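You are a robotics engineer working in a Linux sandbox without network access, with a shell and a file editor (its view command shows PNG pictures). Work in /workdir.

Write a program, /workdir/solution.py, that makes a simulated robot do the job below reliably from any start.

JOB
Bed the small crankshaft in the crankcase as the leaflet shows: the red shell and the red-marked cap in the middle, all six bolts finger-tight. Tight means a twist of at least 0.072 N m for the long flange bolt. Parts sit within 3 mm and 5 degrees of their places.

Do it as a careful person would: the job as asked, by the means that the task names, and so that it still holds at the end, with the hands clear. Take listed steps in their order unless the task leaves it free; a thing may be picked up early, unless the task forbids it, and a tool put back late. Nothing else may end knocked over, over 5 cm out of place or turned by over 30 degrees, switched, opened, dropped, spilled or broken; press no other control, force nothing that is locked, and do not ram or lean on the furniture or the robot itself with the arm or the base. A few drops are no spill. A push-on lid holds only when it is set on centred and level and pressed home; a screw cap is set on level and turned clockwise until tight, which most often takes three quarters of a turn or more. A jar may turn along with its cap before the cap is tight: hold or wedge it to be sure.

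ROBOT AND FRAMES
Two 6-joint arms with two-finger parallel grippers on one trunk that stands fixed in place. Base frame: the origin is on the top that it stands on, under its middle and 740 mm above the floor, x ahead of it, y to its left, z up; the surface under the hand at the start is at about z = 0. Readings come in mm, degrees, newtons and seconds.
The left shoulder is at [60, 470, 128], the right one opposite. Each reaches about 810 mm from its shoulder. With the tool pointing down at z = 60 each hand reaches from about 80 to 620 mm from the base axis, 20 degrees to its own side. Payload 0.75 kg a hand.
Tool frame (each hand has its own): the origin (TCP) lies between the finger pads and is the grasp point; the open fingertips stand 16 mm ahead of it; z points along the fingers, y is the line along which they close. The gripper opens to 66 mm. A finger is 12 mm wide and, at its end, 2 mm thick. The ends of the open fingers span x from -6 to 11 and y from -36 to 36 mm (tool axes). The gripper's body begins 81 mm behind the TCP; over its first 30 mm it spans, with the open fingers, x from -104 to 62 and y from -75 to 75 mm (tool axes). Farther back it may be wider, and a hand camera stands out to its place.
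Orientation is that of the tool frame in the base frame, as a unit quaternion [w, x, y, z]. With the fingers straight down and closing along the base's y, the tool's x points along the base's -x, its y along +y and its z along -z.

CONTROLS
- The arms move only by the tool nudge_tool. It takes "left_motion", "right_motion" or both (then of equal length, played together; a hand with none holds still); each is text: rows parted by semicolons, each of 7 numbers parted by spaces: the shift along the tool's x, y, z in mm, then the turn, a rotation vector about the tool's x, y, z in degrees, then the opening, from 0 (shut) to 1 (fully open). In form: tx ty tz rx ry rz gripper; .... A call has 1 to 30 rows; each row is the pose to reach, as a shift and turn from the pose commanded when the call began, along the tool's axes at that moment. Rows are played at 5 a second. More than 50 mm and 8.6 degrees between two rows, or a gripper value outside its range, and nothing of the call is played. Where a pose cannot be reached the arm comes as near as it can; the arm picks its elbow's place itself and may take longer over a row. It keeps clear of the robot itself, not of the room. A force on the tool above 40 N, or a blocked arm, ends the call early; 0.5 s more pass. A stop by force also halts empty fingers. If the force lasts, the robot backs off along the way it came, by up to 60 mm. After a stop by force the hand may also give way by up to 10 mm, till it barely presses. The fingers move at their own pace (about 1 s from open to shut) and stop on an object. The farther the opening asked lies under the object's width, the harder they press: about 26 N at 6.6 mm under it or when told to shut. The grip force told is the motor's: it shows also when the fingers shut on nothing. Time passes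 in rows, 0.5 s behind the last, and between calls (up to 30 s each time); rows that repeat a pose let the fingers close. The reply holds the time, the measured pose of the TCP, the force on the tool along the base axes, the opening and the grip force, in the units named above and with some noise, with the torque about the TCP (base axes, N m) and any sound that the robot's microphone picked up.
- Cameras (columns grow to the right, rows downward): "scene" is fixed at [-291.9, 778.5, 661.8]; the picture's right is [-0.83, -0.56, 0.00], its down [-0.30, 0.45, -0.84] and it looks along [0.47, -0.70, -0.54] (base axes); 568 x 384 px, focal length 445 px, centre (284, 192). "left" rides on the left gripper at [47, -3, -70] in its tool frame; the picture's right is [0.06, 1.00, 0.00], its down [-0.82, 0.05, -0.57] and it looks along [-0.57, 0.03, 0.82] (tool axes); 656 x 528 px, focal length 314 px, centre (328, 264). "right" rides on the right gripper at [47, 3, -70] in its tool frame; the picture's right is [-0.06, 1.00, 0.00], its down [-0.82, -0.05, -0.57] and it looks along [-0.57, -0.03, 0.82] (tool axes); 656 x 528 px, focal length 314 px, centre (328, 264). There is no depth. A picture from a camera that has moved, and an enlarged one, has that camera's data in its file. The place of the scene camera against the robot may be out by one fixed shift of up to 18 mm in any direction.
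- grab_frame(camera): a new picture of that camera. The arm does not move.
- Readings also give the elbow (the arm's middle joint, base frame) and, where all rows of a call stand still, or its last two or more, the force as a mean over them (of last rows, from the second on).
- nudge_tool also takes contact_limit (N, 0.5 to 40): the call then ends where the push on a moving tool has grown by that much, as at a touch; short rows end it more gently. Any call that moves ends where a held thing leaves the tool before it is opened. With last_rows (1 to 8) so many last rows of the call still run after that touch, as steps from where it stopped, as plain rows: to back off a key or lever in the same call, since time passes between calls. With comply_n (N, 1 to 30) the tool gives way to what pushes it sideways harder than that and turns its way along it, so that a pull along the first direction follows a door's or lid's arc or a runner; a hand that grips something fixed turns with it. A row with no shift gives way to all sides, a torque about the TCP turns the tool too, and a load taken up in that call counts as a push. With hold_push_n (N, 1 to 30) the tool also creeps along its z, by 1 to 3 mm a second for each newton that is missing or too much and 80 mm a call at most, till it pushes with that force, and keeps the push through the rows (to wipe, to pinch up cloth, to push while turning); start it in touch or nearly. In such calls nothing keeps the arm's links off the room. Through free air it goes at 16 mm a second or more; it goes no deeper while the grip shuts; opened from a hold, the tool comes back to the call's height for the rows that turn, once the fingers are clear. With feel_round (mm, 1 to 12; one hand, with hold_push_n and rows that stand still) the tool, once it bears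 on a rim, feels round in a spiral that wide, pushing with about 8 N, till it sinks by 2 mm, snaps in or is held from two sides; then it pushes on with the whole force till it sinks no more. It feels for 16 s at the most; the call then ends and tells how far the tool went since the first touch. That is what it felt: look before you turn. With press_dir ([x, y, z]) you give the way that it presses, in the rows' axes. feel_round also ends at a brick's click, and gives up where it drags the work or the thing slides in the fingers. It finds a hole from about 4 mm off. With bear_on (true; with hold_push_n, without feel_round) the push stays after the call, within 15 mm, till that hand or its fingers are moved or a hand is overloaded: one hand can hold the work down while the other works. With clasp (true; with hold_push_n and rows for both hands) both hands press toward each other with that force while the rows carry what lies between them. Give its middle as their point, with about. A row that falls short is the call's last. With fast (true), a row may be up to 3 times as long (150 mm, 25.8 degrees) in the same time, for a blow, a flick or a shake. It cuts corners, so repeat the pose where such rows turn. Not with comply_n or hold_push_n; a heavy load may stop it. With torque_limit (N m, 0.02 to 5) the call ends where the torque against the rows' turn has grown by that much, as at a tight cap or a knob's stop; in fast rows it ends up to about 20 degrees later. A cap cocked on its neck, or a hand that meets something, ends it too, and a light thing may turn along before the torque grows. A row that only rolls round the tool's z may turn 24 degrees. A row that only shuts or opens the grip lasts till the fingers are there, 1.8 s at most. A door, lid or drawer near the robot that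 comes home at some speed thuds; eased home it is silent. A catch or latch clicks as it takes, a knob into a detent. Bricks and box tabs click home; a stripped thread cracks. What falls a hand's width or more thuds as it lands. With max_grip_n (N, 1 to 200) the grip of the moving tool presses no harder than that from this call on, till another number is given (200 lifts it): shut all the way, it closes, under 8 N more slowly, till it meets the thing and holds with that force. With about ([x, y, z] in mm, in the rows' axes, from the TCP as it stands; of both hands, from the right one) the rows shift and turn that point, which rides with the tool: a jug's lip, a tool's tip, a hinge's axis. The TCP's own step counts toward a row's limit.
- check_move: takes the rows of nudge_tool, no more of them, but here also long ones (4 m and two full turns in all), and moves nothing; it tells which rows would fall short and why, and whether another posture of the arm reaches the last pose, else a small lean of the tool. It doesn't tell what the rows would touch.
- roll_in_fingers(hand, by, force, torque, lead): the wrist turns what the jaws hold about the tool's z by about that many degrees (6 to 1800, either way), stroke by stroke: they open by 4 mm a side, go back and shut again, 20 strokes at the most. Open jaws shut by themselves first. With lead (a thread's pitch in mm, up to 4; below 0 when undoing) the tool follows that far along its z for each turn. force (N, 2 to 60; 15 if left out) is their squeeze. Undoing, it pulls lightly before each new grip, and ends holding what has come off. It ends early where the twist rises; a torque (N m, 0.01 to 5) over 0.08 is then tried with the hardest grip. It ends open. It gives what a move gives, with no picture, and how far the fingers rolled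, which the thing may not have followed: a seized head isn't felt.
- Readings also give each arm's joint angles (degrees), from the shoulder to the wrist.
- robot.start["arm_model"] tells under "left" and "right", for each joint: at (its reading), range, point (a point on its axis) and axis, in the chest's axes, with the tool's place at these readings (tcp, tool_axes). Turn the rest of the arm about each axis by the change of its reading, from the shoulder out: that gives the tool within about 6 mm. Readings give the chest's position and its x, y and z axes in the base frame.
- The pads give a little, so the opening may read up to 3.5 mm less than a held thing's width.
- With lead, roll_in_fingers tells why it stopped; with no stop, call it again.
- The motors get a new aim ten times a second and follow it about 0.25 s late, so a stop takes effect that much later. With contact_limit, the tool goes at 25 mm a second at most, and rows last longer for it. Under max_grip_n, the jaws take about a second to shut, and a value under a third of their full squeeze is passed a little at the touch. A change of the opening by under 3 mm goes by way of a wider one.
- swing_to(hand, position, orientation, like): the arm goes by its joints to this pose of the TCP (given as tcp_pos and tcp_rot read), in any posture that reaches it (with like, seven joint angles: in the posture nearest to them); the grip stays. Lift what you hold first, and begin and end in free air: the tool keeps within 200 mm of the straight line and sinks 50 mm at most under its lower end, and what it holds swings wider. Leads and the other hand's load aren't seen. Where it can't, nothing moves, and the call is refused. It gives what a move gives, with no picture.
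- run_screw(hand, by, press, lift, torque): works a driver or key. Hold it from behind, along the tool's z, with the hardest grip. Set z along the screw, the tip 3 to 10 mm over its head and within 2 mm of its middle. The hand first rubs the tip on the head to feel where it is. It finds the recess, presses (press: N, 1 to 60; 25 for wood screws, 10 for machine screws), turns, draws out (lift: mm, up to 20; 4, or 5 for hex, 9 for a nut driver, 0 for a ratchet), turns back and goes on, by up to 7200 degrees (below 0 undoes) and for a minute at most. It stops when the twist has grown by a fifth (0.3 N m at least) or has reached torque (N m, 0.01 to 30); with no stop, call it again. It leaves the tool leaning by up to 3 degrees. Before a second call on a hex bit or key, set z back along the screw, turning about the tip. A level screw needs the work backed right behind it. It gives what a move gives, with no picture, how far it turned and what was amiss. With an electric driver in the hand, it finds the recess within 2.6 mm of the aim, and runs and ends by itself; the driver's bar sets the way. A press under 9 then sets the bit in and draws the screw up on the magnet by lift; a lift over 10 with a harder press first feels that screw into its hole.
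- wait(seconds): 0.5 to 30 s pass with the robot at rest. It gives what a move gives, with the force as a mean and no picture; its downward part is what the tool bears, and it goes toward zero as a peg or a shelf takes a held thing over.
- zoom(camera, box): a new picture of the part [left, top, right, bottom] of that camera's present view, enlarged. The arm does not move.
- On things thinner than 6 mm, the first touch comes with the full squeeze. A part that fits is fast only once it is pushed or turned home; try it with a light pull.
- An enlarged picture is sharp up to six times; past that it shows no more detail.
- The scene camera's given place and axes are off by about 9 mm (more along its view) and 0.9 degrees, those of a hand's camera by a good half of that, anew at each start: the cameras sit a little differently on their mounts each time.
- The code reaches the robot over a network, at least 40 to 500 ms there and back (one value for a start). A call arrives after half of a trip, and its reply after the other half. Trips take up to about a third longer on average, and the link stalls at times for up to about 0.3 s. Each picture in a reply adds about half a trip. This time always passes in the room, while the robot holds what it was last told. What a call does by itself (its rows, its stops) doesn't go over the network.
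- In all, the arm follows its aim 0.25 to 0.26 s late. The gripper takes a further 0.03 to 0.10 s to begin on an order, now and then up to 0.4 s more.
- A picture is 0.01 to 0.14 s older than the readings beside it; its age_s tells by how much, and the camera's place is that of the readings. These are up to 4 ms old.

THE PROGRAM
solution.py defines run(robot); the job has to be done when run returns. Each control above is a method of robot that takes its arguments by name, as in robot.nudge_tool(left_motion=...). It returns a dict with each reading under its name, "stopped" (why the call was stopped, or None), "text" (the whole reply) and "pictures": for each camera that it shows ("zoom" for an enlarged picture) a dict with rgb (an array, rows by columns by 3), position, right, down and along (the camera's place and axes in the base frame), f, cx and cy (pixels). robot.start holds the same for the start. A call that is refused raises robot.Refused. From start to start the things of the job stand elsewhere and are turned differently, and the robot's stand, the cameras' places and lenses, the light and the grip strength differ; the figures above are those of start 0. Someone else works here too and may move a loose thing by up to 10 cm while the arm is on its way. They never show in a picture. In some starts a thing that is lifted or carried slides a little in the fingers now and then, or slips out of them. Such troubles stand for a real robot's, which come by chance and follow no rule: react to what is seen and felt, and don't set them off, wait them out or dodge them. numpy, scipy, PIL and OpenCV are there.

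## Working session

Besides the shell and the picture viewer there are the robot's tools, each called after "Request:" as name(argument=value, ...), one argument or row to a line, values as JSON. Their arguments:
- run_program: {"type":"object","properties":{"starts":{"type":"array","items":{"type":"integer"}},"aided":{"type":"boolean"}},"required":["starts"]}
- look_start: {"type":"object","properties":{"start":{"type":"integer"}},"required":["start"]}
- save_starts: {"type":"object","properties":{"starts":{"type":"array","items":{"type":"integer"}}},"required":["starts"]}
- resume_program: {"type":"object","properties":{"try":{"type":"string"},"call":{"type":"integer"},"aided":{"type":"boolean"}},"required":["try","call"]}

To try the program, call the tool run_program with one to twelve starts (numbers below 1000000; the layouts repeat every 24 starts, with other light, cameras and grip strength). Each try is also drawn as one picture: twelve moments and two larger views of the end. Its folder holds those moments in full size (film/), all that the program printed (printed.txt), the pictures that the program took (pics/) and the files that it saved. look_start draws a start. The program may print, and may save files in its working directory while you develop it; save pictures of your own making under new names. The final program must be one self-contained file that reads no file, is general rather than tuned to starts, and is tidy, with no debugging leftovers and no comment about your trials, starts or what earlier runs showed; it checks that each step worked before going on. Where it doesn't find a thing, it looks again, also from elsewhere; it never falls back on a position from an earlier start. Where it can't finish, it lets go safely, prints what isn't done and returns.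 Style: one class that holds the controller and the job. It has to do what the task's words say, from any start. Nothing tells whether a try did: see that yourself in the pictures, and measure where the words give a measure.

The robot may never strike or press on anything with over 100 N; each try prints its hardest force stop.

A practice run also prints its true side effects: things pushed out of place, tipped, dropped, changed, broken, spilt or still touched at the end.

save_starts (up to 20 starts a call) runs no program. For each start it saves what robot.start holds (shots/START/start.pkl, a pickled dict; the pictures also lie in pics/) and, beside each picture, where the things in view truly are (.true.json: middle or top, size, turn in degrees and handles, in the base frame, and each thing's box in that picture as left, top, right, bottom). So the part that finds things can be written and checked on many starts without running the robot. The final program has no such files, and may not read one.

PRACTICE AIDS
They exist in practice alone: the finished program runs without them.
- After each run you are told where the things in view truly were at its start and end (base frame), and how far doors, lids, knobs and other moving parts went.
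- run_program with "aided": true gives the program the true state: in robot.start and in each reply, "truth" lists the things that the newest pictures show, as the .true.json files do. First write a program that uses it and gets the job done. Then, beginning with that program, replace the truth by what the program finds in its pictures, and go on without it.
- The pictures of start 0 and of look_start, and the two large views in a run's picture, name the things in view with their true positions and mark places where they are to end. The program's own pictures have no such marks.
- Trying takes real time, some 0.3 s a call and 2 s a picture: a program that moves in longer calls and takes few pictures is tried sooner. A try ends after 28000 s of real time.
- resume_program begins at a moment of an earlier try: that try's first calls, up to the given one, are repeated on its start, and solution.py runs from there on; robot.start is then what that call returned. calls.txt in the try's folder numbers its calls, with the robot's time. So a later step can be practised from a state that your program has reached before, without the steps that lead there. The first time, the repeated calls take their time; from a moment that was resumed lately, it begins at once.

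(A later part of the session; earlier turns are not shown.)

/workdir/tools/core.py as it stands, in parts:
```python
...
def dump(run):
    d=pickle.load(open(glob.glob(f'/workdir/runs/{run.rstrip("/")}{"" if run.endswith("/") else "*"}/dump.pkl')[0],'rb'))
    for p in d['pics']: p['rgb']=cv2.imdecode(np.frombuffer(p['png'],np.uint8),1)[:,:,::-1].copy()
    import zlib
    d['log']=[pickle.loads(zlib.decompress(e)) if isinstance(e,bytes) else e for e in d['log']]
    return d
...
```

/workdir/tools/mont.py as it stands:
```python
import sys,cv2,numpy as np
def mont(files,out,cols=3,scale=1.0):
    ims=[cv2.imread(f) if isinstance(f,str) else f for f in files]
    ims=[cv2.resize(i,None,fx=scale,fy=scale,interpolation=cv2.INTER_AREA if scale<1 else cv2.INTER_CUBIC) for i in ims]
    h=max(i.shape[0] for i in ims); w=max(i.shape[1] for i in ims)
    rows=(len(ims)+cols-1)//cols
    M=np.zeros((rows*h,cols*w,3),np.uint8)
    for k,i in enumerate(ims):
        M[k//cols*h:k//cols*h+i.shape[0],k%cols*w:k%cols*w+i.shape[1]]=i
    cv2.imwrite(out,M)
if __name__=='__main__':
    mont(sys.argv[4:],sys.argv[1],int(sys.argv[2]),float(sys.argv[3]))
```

Request:
run_program(
  starts=[110,111,112,113,114,115,116,117,118,119],
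  aided=true,
)

```text
start 110: the program ran to its end; ended at 3012 s after 1844 calls; force stops 0; side effects: none; picture: runs/044_start110/film.png
truly, at the start (base frame, mm): small crankshaft middle [200.0, 296.0, 42.0], turned -91.0 degrees; copper bearing shell middle [113.0, 354.0, 21.0], turned -119.0 degrees; narrow main cap middle [94.0, -141.0, 14.0], turned -97.0 degrees; red bearing shell middle [64.0, 263.0, 21.0], turned -119.0 degrees; wide main cap middle [218.0, -178.0, 14.0], turned -98.0 degrees; copper bearing shell middle [88.0, 309.0, 21.0], turned -119.0 degrees; narrow main cap middle [170.0, -290.0, 14.0], turned -85.0 degrees; long flange bolt middle [-1.0, -220.0, 29.0], turned -79.0 degrees; long flange bolt middle [44.0, -211.0, 29.0], turned -79.0 degrees; long flange bolt middle [8.0, -265.0, 29.0], turned -79.0 degrees; long flange bolt middle [53.0, -256.0, 29.0], turned -79.0 degrees; long flange bolt middle [17.0, -310.0, 29.0], turned -79.0 degrees; long flange bolt middle [62.0, -301.0, 29.0], turned -79.0 degrees; leaflet middle [417.0, -90.0, 133.0], turned -88.0 degrees; crankshaft holder middle [200.0, 286.0, 19.0], turned -91.0 degrees; shell holder middle [88.0, 309.0, 12.0], turned -119.0 degrees
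truly, at the end (base frame, mm): small crankshaft middle [160.0, 39.0, 72.0], turned -90.0 degrees; narrow main cap middle [160.0, -36.0, 86.0], turned -91.0 degrees; wide main cap middle [160.0, 30.0, 86.0], turned -90.0 degrees; narrow main cap middle [160.0, 96.0, 86.0], turned -90.0 degrees; long flange bolt middle [187.0, 30.0, 85.0], turned -105.0 degrees; long flange bolt middle [134.0, 30.0, 85.0], turned -123.0 degrees; long flange bolt middle [187.0, -36.0, 85.0], turned -106.0 degrees; long flange bolt middle [134.0, -36.0, 85.0], turned -165.0 degrees; long flange bolt middle [187.0, 96.0, 85.0], turned -105.0 degrees; long flange bolt middle [134.0, 96.0, 85.0], turned -106.0 degrees; crankshaft holder middle [199.0, 286.0, 19.0], turned -91.0 degrees; shell holder middle [88.0, 309.0, 12.0], turned -118.0 degrees; long bolt holder middle [30.0, -260.0, 15.0], turned -79.0 degrees; leaflet middle [417.0, -90.0, 133.0], turned -88.0 degrees
174 t309 SLID shell holder [8.6 -28.7 0.0 0.0 0.0 -20.0] True
174 t309 taken copper shell False 65.6
204 t361  held copper shell 0.88 [0.5 0.1 -2.4 0.2 -4.0 -0.1]
245 t429  held copper shell 0.86 [-0.3 -0.0 -4.5 0.1 -4.4 -0.1]
281 t489 SLID shell holder [-19.5 24.7 0.0 0.0 0.0 19.7] True
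304 t532 >> row 15 (left hand): the held thing left the tool; the commanded pose is now
315 t547 FOUND crankshaft [160.9 31.0 70.1] up [-0.4 -0.0 0.9]
341 t600  standing crankshaft holder 0.49 [-0.8 -1.5 -0.0 -0.0 0.0 -0.1] at [203.4 287.2 0.8]
359 t639 FOUND crankshaft [203.8 287.8 41.2] up [0.0 0.0 1.0]
446 t787 >> row 8 (right hand): the held thing left the tool; the commanded pose is now
457 t803 FOUND narrow cap [169.4 -287.5 0.5] up [0.0 -0.0 1.0]
763 t1274 LEVEL crankshaft -2.65
785 t1308 LEVEL crankshaft -3.05
797 t1328 LEVEL crankshaft -3.18
1802 t2940 LEVEL crankshaft -5.46
1814 t2960 LEVEL crankshaft -3.35
1824 t2977 LEVEL crankshaft -3.5
Done: the crankshaft is bedded and all six bolts are finger-tight.
real 2390 cpu 115 MB 260

start 111: the program ran to its end; ended at 2368 s after 1587 calls; force stops 0; side effects: none; picture: runs/044_start111/film.png
truly, at the start (base frame, mm): small crankshaft middle [216.0, 273.0, 42.0], turned -65.0 degrees; copper bearing shell middle [-7.0, 232.0, 21.0], turned -88.0 degrees; narrow main cap middle [217.0, -284.0, 14.0], turned -111.0 degrees; red bearing shell middle [-4.0, 128.0, 21.0], turned -88.0 degrees; wide main cap middle [249.0, -213.0, 14.0], turned -60.0 degrees; copper bearing shell middle [-5.0, 180.0, 21.0], turned -88.0 degrees; narrow main cap middle [308.0, -323.0, 14.0], turned -114.0 degrees; long flange bolt middle [96.0, -197.0, 29.0], turned -91.0 degrees; long flange bolt middle [142.0, -197.0, 29.0], turned -91.0 degrees; long flange bolt middle [95.0, -243.0, 29.0], turned -91.0 degrees; long flange bolt middle [141.0, -243.0, 29.0], turned -91.0 degrees; long flange bolt middle [94.0, -289.0, 29.0], turned -91.0 degrees; long flange bolt middle [140.0, -289.0, 29.0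], turned -91.0 degrees; grey bench bin middle [590.0, 450.0, 38.0], turned -94.0 degrees; long bolt holder middle [118.0, -243.0, 15.0], turned -91.0 degrees; crankshaft holder middle [220.0, 264.0, 19.0], turned -65.0 degrees
truly, at the end (base frame, mm): small crankshaft middle [160.0, -10.0, 72.0], turned -90.0 degrees; narrow main cap middle [160.0, -86.0, 86.0], turned -90.0 degrees; wide main cap middle [160.0, -20.0, 86.0], turned -90.0 degrees; narrow main cap middle [160.0, 46.0, 86.0], turned -90.0 degrees; long flange bolt middle [187.0, -20.0, 85.0], turned -106.0 degrees; long flange bolt middle [134.0, -20.0, 85.0], turned -106.0 degrees; long flange bolt middle [186.0, 46.0, 85.0], turned -104.0 degrees; long flange bolt middle [133.0, 46.0, 85.0], turned -105.0 degrees; long flange bolt middle [187.0, -86.0, 85.0], turned -123.0 degrees; long flange bolt middle [134.0, -86.0, 85.0], turned -166.0 degrees; long bolt holder middle [118.0, -243.0, 15.0], turned -91.0 degrees; crankshaft holder middle [220.0, 264.0, 19.0], turned -65.0 degrees; shell holder middle [-5.0, 180.0, 12.0], turned -88.0 degrees; leaflet middle [460.0, 76.0, 133.0], turned -72.0 degrees
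405 t647  standing narrow cap 0.02 [-2.3 -5.8 0.0 0.0 -0.0 -2.1] at [319.6 -317.9 0.1]
405 t647 taken narrow cap False 66.0
409 t652  standing narrow cap 0.06 [-6.1 -4.4 -0.0 0.0 -0.0 3.1] at [322.5 -320.7 0.1]
411 t654 taken narrow cap False 66.0
857 t1282  hole [-1.5 -0.0 0.0]
1565 t2331 LEVEL crankshaft 2.9
Done: the crankshaft is bedded and all six bolts are finger-tight.
real 1909 cpu 84 MB 258

start 112: the program ran to its end; ended at 1998 s after 1360 calls; force stops 0; side effects: none; picture: runs/044_start112/film.png
truly, at the start (base frame, mm): small crankshaft middle [60.0, -247.0, 42.0], turned 100.0 degrees; narrow main cap middle [-26.0, 273.0, 14.0], turned 68.0 degrees; red bearing shell middle [222.0, -197.0, 21.0], turned 59.0 degrees; wide main cap middle [80.0, 193.0, 14.0], turned 104.0 degrees; copper bearing shell middle [195.0, -242.0, 21.0], turned 59.0 degrees; narrow main cap middle [166.0, 270.0, 14.0], turned 82.0 degrees; long flange bolt middle [289.0, 148.0, 29.0], turned 57.0 degrees; long flange bolt middle [250.0, 173.0, 29.0], turned 57.0 degrees; long flange bolt middle [314.0, 187.0, 29.0], turned 57.0 degrees; long flange bolt middle [275.0, 212.0, 29.0], turned 57.0 degrees; long flange bolt middle [339.0, 225.0, 29.0], turned 57.0 degrees; long flange bolt middle [300.0, 250.0, 29.0], turned 57.0 degrees; long bolt holder middle [294.0, 199.0, 15.0], turned 57.0 degrees; shell holder middle [195.0, -242.0, 12.0], turned 59.0 degrees; crankshaft holder middle [58.0, -237.0, 19.0], turned 100.0 degrees
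truly, at the end (base frame, mm): small crankshaft middle [140.0, 11.0, 72.0], turned 90.0 degrees; narrow main cap middle [140.0, 86.0, 86.0], turned 91.0 degrees; wide main cap middle [140.0, 21.0, 86.0], turned 90.0 degrees; narrow main cap middle [140.0, -46.0, 86.0], turned 91.0 degrees; long flange bolt middle [114.0, 20.0, 85.0], turned 13.0 degrees; long flange bolt middle [166.0, -46.0, 85.0], turned -44.0 degrees; long flange bolt middle [167.0, 20.0, 85.0], turned -47.0 degrees; long flange bolt middle [114.0, 86.0, 85.0], turned 14.0 degrees; long flange bolt middle [113.0, -46.0, 85.0], turned 14.0 degrees; shell holder middle [195.0, -241.0, 12.0], turned 59.0 degrees; crankshaft holder middle [58.0, -237.0, 19.0], turned 100.0 degrees; long bolt holder middle [294.0, 199.0, 15.0], turned 57.0 degrees
Done: the crankshaft is bedded and all six bolts are finger-tight.
real 1734 cpu 79 MB 258

start 113: the program ran to its end; ended at 1982 s after 1271 calls; force stops 0; side effects: none; picture: runs/044_start113/film.png
truly, at the start (base frame, mm): small crankshaft middle [218.0, 215.0, 42.0], turned -127.0 degrees; copper bearing shell middle [51.0, 254.0, 21.0], turned -104.0 degrees; narrow main cap middle [303.0, -302.0, 14.0], turned -84.0 degrees; red bearing shell middle [26.0, 153.0, 21.0], turned -104.0 degrees; wide main cap middle [289.0, -188.0, 14.0], turned -129.0 degrees; copper bearing shell middle [38.0, 204.0, 21.0], turned -104.0 degrees; narrow main cap middle [201.0, -228.0, 14.0], turned -67.0 degrees; long flange bolt middle [0.0, -172.0, 29.0], turned -87.0 degrees; long flange bolt middle [46.0, -170.0, 29.0], turned -87.0 degrees; long flange bolt middle [3.0, -218.0, 29.0], turned -87.0 degrees; long flange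 bolt middle [48.0, -215.0, 29.0], turned -87.0 degrees; long flange bolt middle [5.0, -264.0, 29.0], turned -87.0 degrees; long flange bolt middle [51.0, -261.0, 29.0], turned -87.0 degrees; grey bench bin middle [590.0, 450.0, 38.0], turned -94.0 degrees; long bolt holder middle [26.0, -217.0, 15.0], turned -87.0 degrees; crankshaft holder middle [212.0, 207.0, 19.0], turned -127.0 degrees
truly, at the end (base frame, mm): small crankshaft middle [160.0, -11.0, 72.0], turned -90.0 degrees; narrow main cap middle [160.0, 46.0, 86.0], turned -90.0 degrees; wide main cap middle [160.0, -20.0, 86.0], turned -90.0 degrees; narrow main cap middle [160.0, -86.0, 86.0], turned -89.0 degrees; long flange bolt middle [134.0, -20.0, 85.0], turned -108.0 degrees; long flange bolt middle [187.0, -20.0, 85.0], turned -106.0 degrees; long flange bolt middle [133.0, 46.0, 85.0], turned -100.0 degrees; long flange bolt middle [186.0, 46.0, 85.0], turned -108.0 degrees; long flange bolt middle [134.0, -86.0, 85.0], turned -109.0 degrees; long flange bolt middle [187.0, -86.0, 85.0], turned -108.0 degrees; crankshaft holder middle [212.0, 207.0, 19.0], turned -127.0 degrees; long bolt holder middle [25.0, -217.0, 15.0], turned -87.0 degrees; shell holder middle [39.0, 205.0, 12.0], turned -104.0 degrees
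159 t301  held copper shell 0.98 [1.8 -0.0 -5.0 0.0 -6.3 -0.1]
209 t376  held copper shell 0.81 [1.3 0.0 -3.7 -0.0 -4.2 -0.0]
Done: the crankshaft is bedded and all six bolts are finger-tight.
real 1684 cpu 79 MB 260

start 114: the program ran to its end; ended at 2542 s after 1508 calls; force stops 0; side effects: none; picture: runs/044_start114/film.png
truly, at the start (base frame, mm): small crankshaft middle [201.0, 326.0, 42.0], turned -105.0 degrees; copper bearing shell middle [-8.0, 265.0, 21.0], turned -84.0 degrees; narrow main cap middle [322.0, -267.0, 14.0], turned -119.0 degrees; red bearing shell middle [3.0, 161.0, 21.0], turned -84.0 degrees; wide main cap middle [181.0, -228.0, 14.0], turned -107.0 degrees; copper bearing shell middle [-2.0, 213.0, 21.0], turned -84.0 degrees; narrow main cap middle [115.0, -356.0, 14.0], turned -97.0 degrees; long flange bolt middle [13.0, -197.0, 29.0], turned -59.0 degrees; long flange bolt middle [52.0, -173.0, 29.0], turned -59.0 degrees; long flange bolt middle [36.0, -236.0, 29.0], turned -59.0 degrees; long flange bolt middle [76.0, -213.0, 29.0], turned -59.0 degrees; long flange bolt middle [60.0, -276.0, 29.0], turned -59.0 degrees; long flange bolt middle [99.0, -252.0, 29.0], turned -59.0 degrees; grey bench bin middle [590.0, 450.0, 38.0], turned -94.0 degrees; crankshaft holder middle [199.0, 317.0, 19.0], turned -105.0 degrees; leaflet middle [405.0, 85.0, 133.0], turned -99.0 degrees
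truly, at the end (base frame, mm): small crankshaft middle [160.0, -11.0, 72.0], turned -90.0 degrees; narrow main cap middle [160.0, 46.0, 86.0], turned -90.0 degrees; wide main cap middle [160.0, -20.0, 86.0], turned -90.0 degrees; narrow main cap middle [160.0, -86.0, 86.0], turned -90.0 degrees; long flange bolt middle [187.0, -20.0, 85.0], turned -46.0 degrees; long flange bolt middle [133.0, -20.0, 85.0], turned -43.0 degrees; long flange bolt middle [187.0, 46.0, 85.0], turned -47.0 degrees; long flange bolt middle [134.0, 46.0, 85.0], turned -47.0 degrees; long flange bolt middle [186.0, -86.0, 85.0], turned -63.0 degrees; long flange bolt middle [134.0, -86.0, 85.0], turned -45.0 degrees; crankshaft holder middle [199.0, 317.0, 19.0], turned -105.0 degrees; long bolt holder middle [56.0, -224.0, 15.0], turned -59.0 degrees; shell holder middle [-3.0, 213.0, 12.0], turned -84.0 degrees; leaflet middle [405.0, 85.0, 133.0], turned -99.0 degrees
321 t595 DRAG True
321 t595 taken narrow cap False 66.1
343 t637 DRAG True
343 t637 taken narrow cap False 65.9
362 t675 DRAG True
362 t675 taken narrow cap False 66.1
383 t714 DRAG True
383 t714 taken narrow cap False 65.8
471 t858  held narrow cap 0.81 [0.2 0.1 -3.4 -0.1 -0.0 -0.2]
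487 t882 >> row 9 (right hand): the held thing left the tool; the commanded pose is now
Done: the crankshaft is bedded and all six bolts are finger-tight.
real 1934 cpu 84 MB 258

start 115: the program ran to its end; ended at 2748 s after 1857 calls; force stops 0; side effects: none; picture: runs/044_start115/film.png
truly, at the start (base frame, mm): small crankshaft middle [255.0, 417.0, 42.0], turned -96.0 degrees; copper bearing shell middle [118.0, 353.0, 21.0], turned -106.0 degrees; narrow main cap middle [260.0, -197.0, 14.0], turned -86.0 degrees; red bearing shell middle [88.0, 253.0, 21.0], turned -106.0 degrees; wide main cap middle [277.0, -57.0, 14.0], turned -62.0 degrees; copper bearing shell middle [103.0, 303.0, 21.0], turned -106.0 degrees; narrow main cap middle [116.0, -286.0, 14.0], turned -107.0 degrees; long flange bolt middle [102.0, -100.0, 29.0], turned -124.0 degrees; long flange bolt middle [140.0, -125.0, 29.0], turned -124.0 degrees; long flange bolt middle [76.0, -138.0, 29.0], turned -124.0 degrees; long flange bolt middle [114.0, -164.0, 29.0], turned -124.0 degrees; long flange bolt middle [51.0, -176.0, 29.0], turned -124.0 degrees; long flange bolt middle [89.0, -202.0, 29.0], turned -124.0 degrees; leaflet middle [463.0, -11.0, 133.0], turned -94.0 degrees; crankshaft holder middle [254.0, 407.0, 19.0], turned -96.0 degrees; long bolt holder middle [95.0, -151.0, 15.0], turned -124.0 degrees
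truly, at the end (base frame, mm): small crankshaft middle [160.0, 90.0, 72.0], turned -90.0 degrees; narrow main cap middle [160.0, 14.0, 86.0], turned -91.0 degrees; wide main cap middle [160.0, 80.0, 86.0], turned -90.0 degrees; narrow main cap middle [160.0, 146.0, 86.0], turned -90.0 degrees; long flange bolt middle [134.0, 14.0, 85.0], turned -167.0 degrees; long flange bolt middle [186.0, 14.0, 85.0], turned -177.0 degrees; long flange bolt middle [133.0, 80.0, 85.0], turned 136.0 degrees; long flange bolt middle [186.0, 80.0, 85.0], turned 133.0 degrees; long flange bolt middle [134.0, 146.0, 85.0], turned -168.0 degrees; long flange bolt middle [187.0, 146.0, 85.0], turned -167.0 degrees; shell holder middle [101.0, 304.0, 12.0], turned -107.0 degrees; long bolt holder middle [95.0, -152.0, 15.0], turned -124.0 degrees; crankshaft holder middle [254.0, 407.0, 19.0], turned -96.0 degrees; leaflet middle [463.0, -11.0, 133.0], turned -94.0 degrees
187 t284 SLID shell holder [22.7 -19.6 0.0 0.0 0.0 -20.0] True
187 t284 taken copper shell False 65.7
301 t461 SLID shell holder [-26.8 9.7 0.0 0.0 0.0 19.7] True
498 t748 taken wide cap False 65.9
502 t752  standing wide cap 0.0 [-12.1 -4.0 0.0 -0.0 0.0 3.0] at [270.4 -69.4 0.4]
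520 t795 FOUND wide cap [246.8 -139.0 0.8] up [0.0 -0.0 1.0]
520 t795 taken wide cap False 65.9
745 t1135 >> row 7 (left hand): the held thing left the tool; the commanded pose is now 
746 t1136 taken bolt False 0.0
757 t1150 FOUND bolt [137.3 14.1 108.1] up [0.0 -0.0 1.0]
864 t1311 >> row 7 (left hand): the held thing left the tool; the commanded pose is now 
865 t1312 taken bolt False 0.0
876 t1326 FOUND bolt [137.1 14.0 108.5] up [0.0 -0.0 1.0]
891 t1352 >> row 7 (left hand): the held thing left the tool; the commanded pose is now 
892 t1352 taken bolt False 0.0
903 t1367 FOUND bolt [137.2 14.0 108.1] up [0.0 -0.0 1.0]
Done: the crankshaft is bedded and all six bolts are finger-tight.
real 2170 cpu 127 MB 260

start 116: the program ran to its end; ended at 2990 s after 1901 calls; force stops 0; side effects: none; picture: runs/044_start116/film.png
truly, at the start (base frame, mm): small crankshaft middle [177.0, 311.0, 42.0], turned -92.0 degrees; copper bearing shell middle [5.0, 219.0, 21.0], turned -75.0 degrees; narrow main cap middle [191.0, -144.0, 14.0], turned -105.0 degrees; red bearing shell middle [31.0, 118.0, 21.0], turned -75.0 degrees; wide main cap middle [289.0, -170.0, 14.0], turned -125.0 degrees; copper bearing shell middle [18.0, 169.0, 21.0], turned -75.0 degrees; narrow main cap middle [219.0, -258.0, 14.0], turned -98.0 degrees; long flange bolt middle [6.0, -225.0, 29.0], turned -63.0 degrees; long flange bolt middle [47.0, -203.0, 29.0], turned -63.0 degrees; long flange bolt middle [27.0, -265.0, 29.0], turned -63.0 degrees; long flange bolt middle [68.0, -244.0, 29.0], turned -63.0 degrees; long flange bolt middle [48.0, -306.0, 29.0], turned -63.0 degrees; long flange bolt middle [89.0, -285.0, 29.0], turned -63.0 degrees; grey bench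 bin middle [590.0, 500.0, 38.0], turned -94.0 degrees; crankshaft holder middle [177.0, 301.0, 19.0], turned -92.0 degrees; leaflet middle [385.0, 105.0, 133.0], turned -96.0 degrees
truly, at the end (base frame, mm): small crankshaft middle [160.0, 39.0, 72.0], turned -90.0 degrees; narrow main cap middle [160.0, -36.0, 86.0], turned -90.0 degrees; wide main cap middle [160.0, 30.0, 86.0], turned -90.0 degrees; narrow main cap middle [160.0, 96.0, 86.0], turned -91.0 degrees; long flange bolt middle [186.0, 30.0, 85.0], turned -107.0 degrees; long flange bolt middle [133.0, 30.0, 85.0], turned -125.0 degrees; long flange bolt middle [187.0, -36.0, 85.0], turned -108.0 degrees; long flange bolt middle [134.0, -36.0, 85.0], turned -166.0 degrees; long flange bolt middle [186.0, 96.0, 85.0], turned 135.0 degrees; long flange bolt middle [133.0, 96.0, 85.0], turned -124.0 degrees; crankshaft holder middle [177.0, 301.0, 19.0], turned -92.0 degrees; long bolt holder middle [48.0, -255.0, 15.0], turned -63.0 degrees; shell holder middle [18.0, 169.0, 12.0], turned -75.0 degrees; leaflet middle [385.0, 105.0, 133.0], turned -96.0 degrees
180 t345 LEVEL copper shell 9.31
222 t413  held copper shell 0.87 [2.4 0.0 -4.6 0.1 -6.8 -0.2]
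242 t442 LEVEL copper shell 11.55
686 t1124 >> row 8 (left hand): the held thing left the tool; the commanded pose is now 
687 t1125 taken bolt False 0.2
698 t1140 FOUND bolt [132.3 28.7 108.1] up [0.0 -0.0 1.0]
720 t1175 >> row 8 (left hand): the held thing left the tool; the commanded pose is now 
721 t1176 taken bolt False 0.0
732 t1191 FOUND bolt [132.3 29.0 107.9] up [0.0 0.0 1.0]
756 t1228 >> row 8 (left hand): the held thing left the tool; the commanded pose is now 
757 t1228 taken bolt False 0.2
768 t1244 FOUND bolt [132.3 28.9 108.0] up [0.0 -0.0 1.0]
784 t1270 >> row 7 (left hand): the held thing left the tool; the commanded pose is now 
785 t1271 taken bolt False 0.0
796 t1286 FOUND bolt [132.1 28.7 108.1] up [0.0 0.0 1.0]
811 t1312 >> row 8 (left hand): the held thing left the tool; the commanded pose is now 
812 t1313 taken bolt False 0.1
823 t1329 FOUND bolt [132.2 29.0 108.0] up [0.0 0.0 1.0]
841 t1358 >> row 8 (left hand): the held thing left the tool; the commanded pose is now 
842 t1358 taken bolt False 0.0
853 t1374 FOUND bolt [132.3 28.7 108.2] up [0.0 -0.0 1.0]
878 t1412 >> row 7 (left hand): the held thing left the tool; the commanded pose is now 
879 t1412 taken bolt False 0.0
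890 t1428 FOUND bolt [132.3 29.0 108.1] up [0.0 -0.0 1.0]
914 t1464 >> row 7 (left hand): the held thing left the tool; the commanded pose is now 
915 t1465 taken bolt False 0.1
926 t1480 FOUND bolt [132.3 28.9 107.8] up [0.0 -0.0 1.0]
1076 t1712  hole [-1.5 -0.0 0.0]
Done: the crankshaft is bedded and all six bolts are finger-tight.
real 2220 cpu 122 MB 258

start 117: the program ran to its end; ended at 2265 s after 1484 calls; force stops 1, the hardest at 40 N; side effects: none; picture: runs/044_start117/film.png
truly, at the start (base frame, mm): small crankshaft middle [202.0, 277.0, 42.0], turned -106.0 degrees; copper bearing shell middle [6.0, 285.0, 21.0], turned -93.0 degrees; narrow main cap middle [210.0, -279.0, 14.0], turned -64.0 degrees; red bearing shell middle [1.0, 181.0, 21.0], turned -93.0 degrees; wide main cap middle [204.0, -184.0, 14.0], turned -104.0 degrees; copper bearing shell middle [3.0, 233.0, 21.0], turned -93.0 degrees; narrow main cap middle [201.0, -391.0, 14.0], turned -102.0 degrees; long flange bolt middle [63.0, -176.0, 29.0], turned -107.0 degrees; long flange bolt middle [107.0, -189.0, 29.0], turned -107.0 degrees; long flange bolt middle [50.0, -220.0, 29.0], turned -107.0 degrees; long flange bolt middle [94.0, -233.0, 29.0], turned -107.0 degrees; long flange bolt middle [36.0, -263.0, 29.0], turned -107.0 degrees; long flange bolt middle [80.0, -277.0, 29.0], turned -107.0 degrees; grey bench bin middle [590.0, 450.0, 38.0], turned -94.0 degrees; long bolt holder middle [72.0, -226.0, 15.0], turned -107.0 degrees; crankshaft holder middle [200.0, 268.0, 19.0], turned -106.0 degrees
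truly, at the end (base frame, mm): small crankshaft middle [160.0, -10.0, 72.0], turned -90.0 degrees; narrow main cap middle [160.0, 46.0, 86.0], turned -90.0 degrees; wide main cap middle [160.0, -20.0, 86.0], turned -90.0 degrees; narrow main cap middle [160.0, -86.0, 86.0], turned -91.0 degrees; long flange bolt middle [134.0, -20.0, 85.0], turned -107.0 degrees; long flange bolt middle [187.0, -20.0, 85.0], turned -108.0 degrees; long flange bolt middle [133.0, 46.0, 85.0], turned -109.0 degrees; long flange bolt middle [186.0, 46.0, 85.0], turned -158.0 degrees; long flange bolt middle [134.0, -86.0, 85.0], turned 75.0 degrees; long flange bolt middle [187.0, -86.0, 85.0], turned -106.0 degrees; crankshaft holder middle [200.0, 268.0, 19.0], turned -106.0 degrees; long bolt holder middle [72.0, -226.0, 15.0], turned -108.0 degrees; shell holder middle [3.0, 233.0, 12.0], turned -93.0 degrees; leaflet middle [422.0, -83.0, 133.0], turned -75.0 degrees
169 t316 LEVEL copper shell -20.32
259 t457 >> row 3 (left hand): the force on the tool passed its limit at 40 N (the read
311 t535 DRAG True
311 t535 taken narrow cap False 66.1
1453 t2206  run in False 2304 free 0.12 max 0.18
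1474 t2244  run in True 0 free 0.12 max 0.18
Done: the crankshaft is bedded and all six bolts are finger-tight.
real 1838 cpu 78 MB 260

start 118: the program ran to its end; ended at 3052 s after 1723 calls; force stops 0; side effects: none; picture: runs/044_start118/film.png
truly, at the start (base frame, mm): small crankshaft middle [264.0, 368.0, 42.0], turned -99.0 degrees; copper bearing shell middle [50.0, 278.0, 21.0], turned -109.0 degrees; narrow main cap middle [220.0, -179.0, 14.0], turned -118.0 degrees; red bearing shell middle [16.0, 180.0, 21.0], turned -109.0 degrees; wide main cap middle [232.0, -111.0, 14.0], turned -71.0 degrees; copper bearing shell middle [33.0, 229.0, 21.0], turned -109.0 degrees; narrow main cap middle [112.0, -256.0, 14.0], turned -89.0 degrees; long flange bolt middle [99.0, -72.0, 29.0], turned -113.0 degrees; long flange bolt middle [142.0, -89.0, 29.0], turned -113.0 degrees; long flange bolt middle [81.0, -114.0, 29.0], turned -113.0 degrees; long flange bolt middle [124.0, -132.0, 29.0], turned -113.0 degrees; long flange bolt middle [64.0, -157.0, 29.0], turned -113.0 degrees; long flange bolt middle [106.0, -174.0, 29.0], turned -113.0 degrees; leaflet middle [489.0, 5.0, 133.0], turned -106.0 degrees; crankshaft holder middle [263.0, 358.0, 19.0], turned -99.0 degrees; long bolt holder middle [103.0, -123.0, 15.0], turned -113.0 degrees
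truly, at the end (base frame, mm): small crankshaft middle [160.0, 89.0, 72.0], turned -90.0 degrees; narrow main cap middle [160.0, 14.0, 86.0], turned -90.0 degrees; wide main cap middle [160.0, 80.0, 86.0], turned -90.0 degrees; narrow main cap middle [160.0, 147.0, 86.0], turned -90.0 degrees; long flange bolt middle [133.0, 14.0, 85.0], turned -108.0 degrees; long flange bolt middle [186.0, 14.0, 85.0], turned -165.0 degrees; long flange bolt middle [133.0, 80.0, 85.0], turned -105.0 degrees; long flange bolt middle [186.0, 80.0, 85.0], turned -106.0 degrees; long flange bolt middle [133.0, 146.0, 85.0], turned -125.0 degrees; long flange bolt middle [186.0, 146.0, 85.0], turned -107.0 degrees; crankshaft holder middle [263.0, 358.0, 19.0], turned -99.0 degrees; shell holder middle [33.0, 230.0, 12.0], turned -109.0 degrees; long bolt holder middle [103.0, -123.0, 15.0], turned -113.0 degrees
624 t1144 LEVEL crankshaft -3.45
Done: the crankshaft is bedded and all six bolts are finger-tight.
real 2295 cpu 100 MB 260

start 119: the program ran to its end; ended at 2378 s after 1541 calls; force stops 0; side effects: none; picture: runs/044_start119/film.png
truly, at the start (base frame, mm): small crankshaft middle [184.0, 233.0, 42.0], turned -97.0 degrees; copper bearing shell middle [52.0, 329.0, 21.0], turned -91.0 degrees; narrow main cap middle [219.0, -284.0, 14.0], turned -91.0 degrees; red bearing shell middle [50.0, 225.0, 21.0], turned -91.0 degrees; wide main cap middle [254.0, -194.0, 14.0], turned -98.0 degrees; copper bearing shell middle [51.0, 277.0, 21.0], turned -91.0 degrees; narrow main cap middle [231.0, -348.0, 14.0], turned -126.0 degrees; long flange bolt middle [83.0, -199.0, 29.0], turned -127.0 degrees; long flange bolt middle [120.0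, -226.0, 29.0], turned -127.0 degrees; long flange bolt middle [56.0, -235.0, 29.0], turned -127.0 degrees; long flange bolt middle [92.0, -263.0, 29.0], turned -127.0 degrees; long flange bolt middle [28.0, -272.0, 29.0], turned -127.0 degrees; long flange bolt middle [65.0, -300.0, 29.0], turned -127.0 degrees; grey bench bin middle [590.0, 450.0, 38.0], turned -94.0 degrees; long bolt holder middle [74.0, -249.0, 15.0], turned -127.0 degrees; leaflet middle [416.0, 111.0, 133.0], turned -92.0 degrees
truly, at the end (base frame, mm): small crankshaft middle [160.0, -11.0, 72.0], turned -90.0 degrees; narrow main cap middle [160.0, 46.0, 86.0], turned -90.0 degrees; wide main cap middle [160.0, -20.0, 86.0], turned -90.0 degrees; narrow main cap middle [160.0, -86.0, 86.0], turned -90.0 degrees; long flange bolt middle [133.0, -20.0, 85.0], turned -164.0 degrees; long flange bolt middle [186.0, -20.0, 85.0], turned 135.0 degrees; long flange bolt middle [134.0, 46.0, 85.0], turned -164.0 degrees; long flange bolt middle [186.0, 46.0, 85.0], turned -162.0 degrees; long flange bolt middle [134.0, -86.0, 85.0], turned -164.0 degrees; long flange bolt middle [187.0, -86.0, 85.0], turned -165.0 degrees; long bolt holder middle [74.0, -249.0, 15.0], turned -127.0 degrees; crankshaft holder middle [183.0, 223.0, 19.0], turned -97.0 degrees; shell holder middle [50.0, 278.0, 12.0], turned -92.0 degrees; leaflet middle [416.0, 111.0, 133.0], turned -92.0 degrees
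199 t311 SLID shell holder [10.8 -28.0 0.0 0.0 0.0 -20.0] True
199 t311 taken copper shell False 65.9
329 t520 SLID shell holder [-19.6 21.8 0.0 0.0 0.0 19.9] True
Done: the crankshaft is bedded and all six bolts are finger-tight.
real 1867 cpu 81 MB 260
```

```bash
cd /workdir && awk '$1>=660 && $1<=722' runs/044_start116/notes.txt | cut -c1-140; python3 - <<'EOF'
import sys; sys.path.insert(0,'tools')
from core import *
d=dump('044_start116/')
for n,c,a,r in d['log']:
    if 678<=n<=688 or 716<=n<=721 or 935<=n<=950:
        b=[(t['centre'],t['yaw'],t['tilt']) for t in r.get('truth') or [] if 'flange bolt' in t['name'] and abs(t['centre'][1]-30)<12 and abs(t['centre'][0]-133)<12]
        print(n,c[:5],r.get('left_tcp_pos'),r.get('left_ft_force'),r.get('left_finger_gap'),r.get('left_grip_force'),b)
EOF
```

```text
660 t1079   settle True 5 [0.1 0.3 -0.2 0.0 -0.1 0.1] z 160.05
661 t1081  hole [0.0 0.0 0.0]
663 t1085   settle True 1 [0.4 0.0 -0.7 -0.2 -0.1 0.1] z 133.05
664 t1087  let go at [-29.8 0.0 39.4] gap 11.7 F [0.7, 3.9, 0.5]
670 t1095  case [-0.2 -0.1 -0.3 0.2 0.0 0.0]
670 t1095 INSPECT bolt [-26.5 0.0 36.0] 0.8 [0.4 0.8 -1.6 -0.0 -0.0 0.7]
670 t1095 TAKE left bolt [133.5 28.6 106.4]
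678 t1111  standing bolt 0.91 [-0.1 -0.1 -0.0 0.0 0.0 -2.7] at [133.4 28.6 106.4]
680 t1114   settle True 0 [0.1 0.5 0.2 0.1 0.1 -0.1] z 142.4
683 t1119   settle True 2 [0.1 0.2 -0.4 0.1 0.1 -0.1] z 126.4
686 t1124 >> row 8 (left hand): the held thing left the tool; the commanded pose is now 
687 t1125  grasp False 0.2
687 t1125 taken bolt False 0.2
687 t1125  let go at [-28.3 -1.5 64.2] gap 0.2 F [-0.2, 1.9, -0.9]
691 t1132 MARK hunt
698 t1140  examined [133.8 26.7 82.0] 0.81 [132.3 28.7 108.1] up [-0.0 -0.0 1.0]
698 t1140 FOUND bolt [132.3 28.7 108.1] up [0.0 -0.0 1.0]
700 t1145  case [-0.0 -0.7 -0.2 0.0 -0.1 0.1]
700 t1145 INSPECT bolt [-26.5 0.0 36.0] 0.6 [0.1 0.2 -0.1 0.0 -0.0 19.6]
700 t1145 TAKE left bolt [132.8 28.7 107.9]
706 t1153  standing bolt 0.93 [-0.0 0.1 -0.0 -0.0 0.0 -20.6] at [132.8 28.7 107.9]
713 t1164   settle True 5 [0.0 -0.1 -0.8 0.1 0.0 -0.3] z 143.86
717 t1170   settle True 3 [-0.1 -0.0 -0.2 -0.0 -0.0 -0.0] z 127.86
720 t1175 >> row 8 (left hand): the held thing left the tool; the commanded pose is now 
721 t1176  grasp False 0.0
721 t1176 taken bolt False 0.0
721 t1176  let go at [-29.4 -1.5 64.3] gap 0.0 F [-0.9, 0.7, -0.9]
678 zoom None None None None [([133.0, 30.0, 93.0], -150.0, 0)]
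679 nudge [132.3, 24.7, 141.9] [0.4, -1.5, -0.8] 22.6 0.3 [([133.0, 30.0, 93.0], -150.0, 0)]
680 nudge [132.3, 24.6, 141.0] [-0.2, -2.3, -0.3] 22.6 0.1 [([133.0, 30.0, 93.0], -150.0, 0)]
681 nudge [131.9, 26.7, 124.0] [-1.1, 4.5, -1.8] 22.6 0.0 [([133.0, 30.0, 93.0], -150.0, 0)]
682 nudge [132.3, 24.6, 125.6] [1.0, -0.2, -0.1] 22.6 0.0 [([133.0, 30.0, 93.0], -150.0, 0)]
683 nudge [132.2, 25.0, 125.6] [-0.7, -0.9, -0.4] 22.6 0.0 [([133.0, 30.0, 93.0], -150.0, 0)]
684 nudge [132.0, 25.1, 125.6] [0.3, 3.5, -0.3] 11.9 32.6 [([133.0, 30.0, 93.0], -151.0, 0)]
685 nudge [132.0, 25.1, 125.6] [0.0, 3.7, 0.0] 11.9 32.6 [([133.0, 30.0, 93.0], -151.0, 0)]
686 nudge [132.7, 23.3, 151.2] [1.4, -5.0, 2.5] 0.2 25.6 [([133.0, 30.0, 93.0], -151.0, 0)]
687 swing [132.7, 23.6, 151.0] [-0.2, 1.9, -0.9] 0.2 26.2 [([133.0, 30.0, 93.0], -151.0, 0)]
688 nudge [132.7, 23.7, 151.1] [0.7, -2.4, 0.0] 0.2 25.7 [([133.0, 30.0, 93.0], -151.0, 0)]
716 nudge [131.3, 26.9, 126.4] [-0.7, 4.5, -2.1] 23.1 0.0 [([133.0, 30.0, 93.0], -151.0, 0)]
717 nudge [131.7, 25.3, 126.9] [-0.2, 0.6, -0.6] 23.1 0.0 [([133.0, 30.0, 93.0], -151.0, 0)]
718 nudge [131.7, 25.0, 126.9] [-0.6, 1.7, 0.2] 11.8 33.1 [([133.0, 30.0, 93.0], -151.0, 0)]
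719 nudge [131.7, 25.0, 126.9] [-1.1, 2.1, -0.1] 11.8 33.0 [([133.0, 30.0, 93.0], -151.0, 0)]
720 nudge [131.6, 23.2, 151.4] [0.3, -3.4, 2.7] 0.0 23.7 [([133.0, 30.0, 93.0], -151.0, 0)]
721 swing [131.5, 23.7, 151.0] [-0.9, 0.7, -0.9] 0.0 24.3 [([133.0, 30.0, 93.0], -151.0, 0)]
935 nudge [131.2, 25.6, 146.1] [-0.9, 5.0, -2.2] 22.9 0.0 [([133.0, 30.0, 93.0], -150.0, 0)]
936 nudge [131.3, 24.5, 143.9] [-0.6, 3.3, -1.2] 22.9 0.1 [([133.0, 30.0, 93.0], -150.0, 0)]
937 nudge [131.5, 25.5, 142.4] [-0.8, 4.5, -2.2] 22.9 0.2 [([133.0, 30.0, 93.0], -150.0, 0)]
938 nudge [131.6, 24.9, 127.5] [-0.2, 1.3, -1.2] 22.9 0.1 [([133.0, 30.0, 93.0], -150.0, 0)]
939 nudge [132.2, 25.0, 127.5] [0.0, 2.7, -1.5] 22.9 0.1 [([133.0, 30.0, 93.0], -150.0, 0)]
940 nudge [131.8, 24.2, 127.6] [1.2, -0.4, 0.4] 22.9 0.0 [([133.0, 30.0, 93.0], -150.0, 0)]
941 nudge [131.9, 25.1, 125.1] [0.1, -1.8, 0.1] 22.9 0.2 [([133.0, 30.0, 93.0], -150.0, 0)]
942 nudge [131.2, 24.5, 126.3] [0.3, -1.9, -0.3] 22.9 0.1 [([133.0, 30.0, 93.0], -150.0, 0)]
943 nudge [132.4, 25.2, 126.4] [0.2, 2.4, -1.8] 22.9 0.1 [([133.0, 30.0, 93.0], -150.0, 0)]
944 nudge [131.1, 25.9, 126.5] [-0.8, 7.9, -2.9] 22.9 0.0 [([133.0, 30.0, 93.0], -150.0, 0)]
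945 nudge [131.3, 25.0, 126.0] [-1.1, 5.3, -2.9] 22.9 0.0 [([133.0, 30.0, 93.0], -150.0, 0)]
946 nudge [133.4, 23.9, 126.2] [0.5, -1.8, -0.2] 22.9 0.1 [([133.0, 30.0, 93.0], -150.0, 0)]
947 nudge [132.4, 24.5, 127.4] [1.0, -5.6, 1.2] 22.9 0.1 [([133.0, 30.0, 93.0], -150.0, 0)]
948 nudge [131.2, 24.8, 126.2] [-0.9, -1.4, -0.8] 22.9 0.1 [([133.0, 30.0, 93.0], -150.0, 0)]
949 nudge [132.0, 24.0, 127.5] [0.6, -0.3, -0.3] 22.9 0.0 [([133.0, 30.0, 93.0], -150.0, 0)]
950 nudge [131.9, 25.6, 126.7] [0.1, 1.7, -0.2] 22.9 0.2 [([133.0, 30.0, 93.0], -150.0, 0)]
```

```bash
cd /workdir; ls; wc -l src/*.py; diff -rq src /tmp/src_v1
```

```text
build.sh
exp.py
exp0.py
exp_scatter.py
pics
runs
shots
solution.py
src
start0
tools
view
   103 src/dev_tail.py
    77 src/p1_geometry.py
   199 src/p2_edges.py
   244 src/p3_models.py
   191 src/p4_search.py
   103 src/p5_arm.py
   274 src/p6_control.py
   431 src/p7_handling.py
   251 src/p8_recovery.py
   159 src/p9_job.py
  2032 total
```

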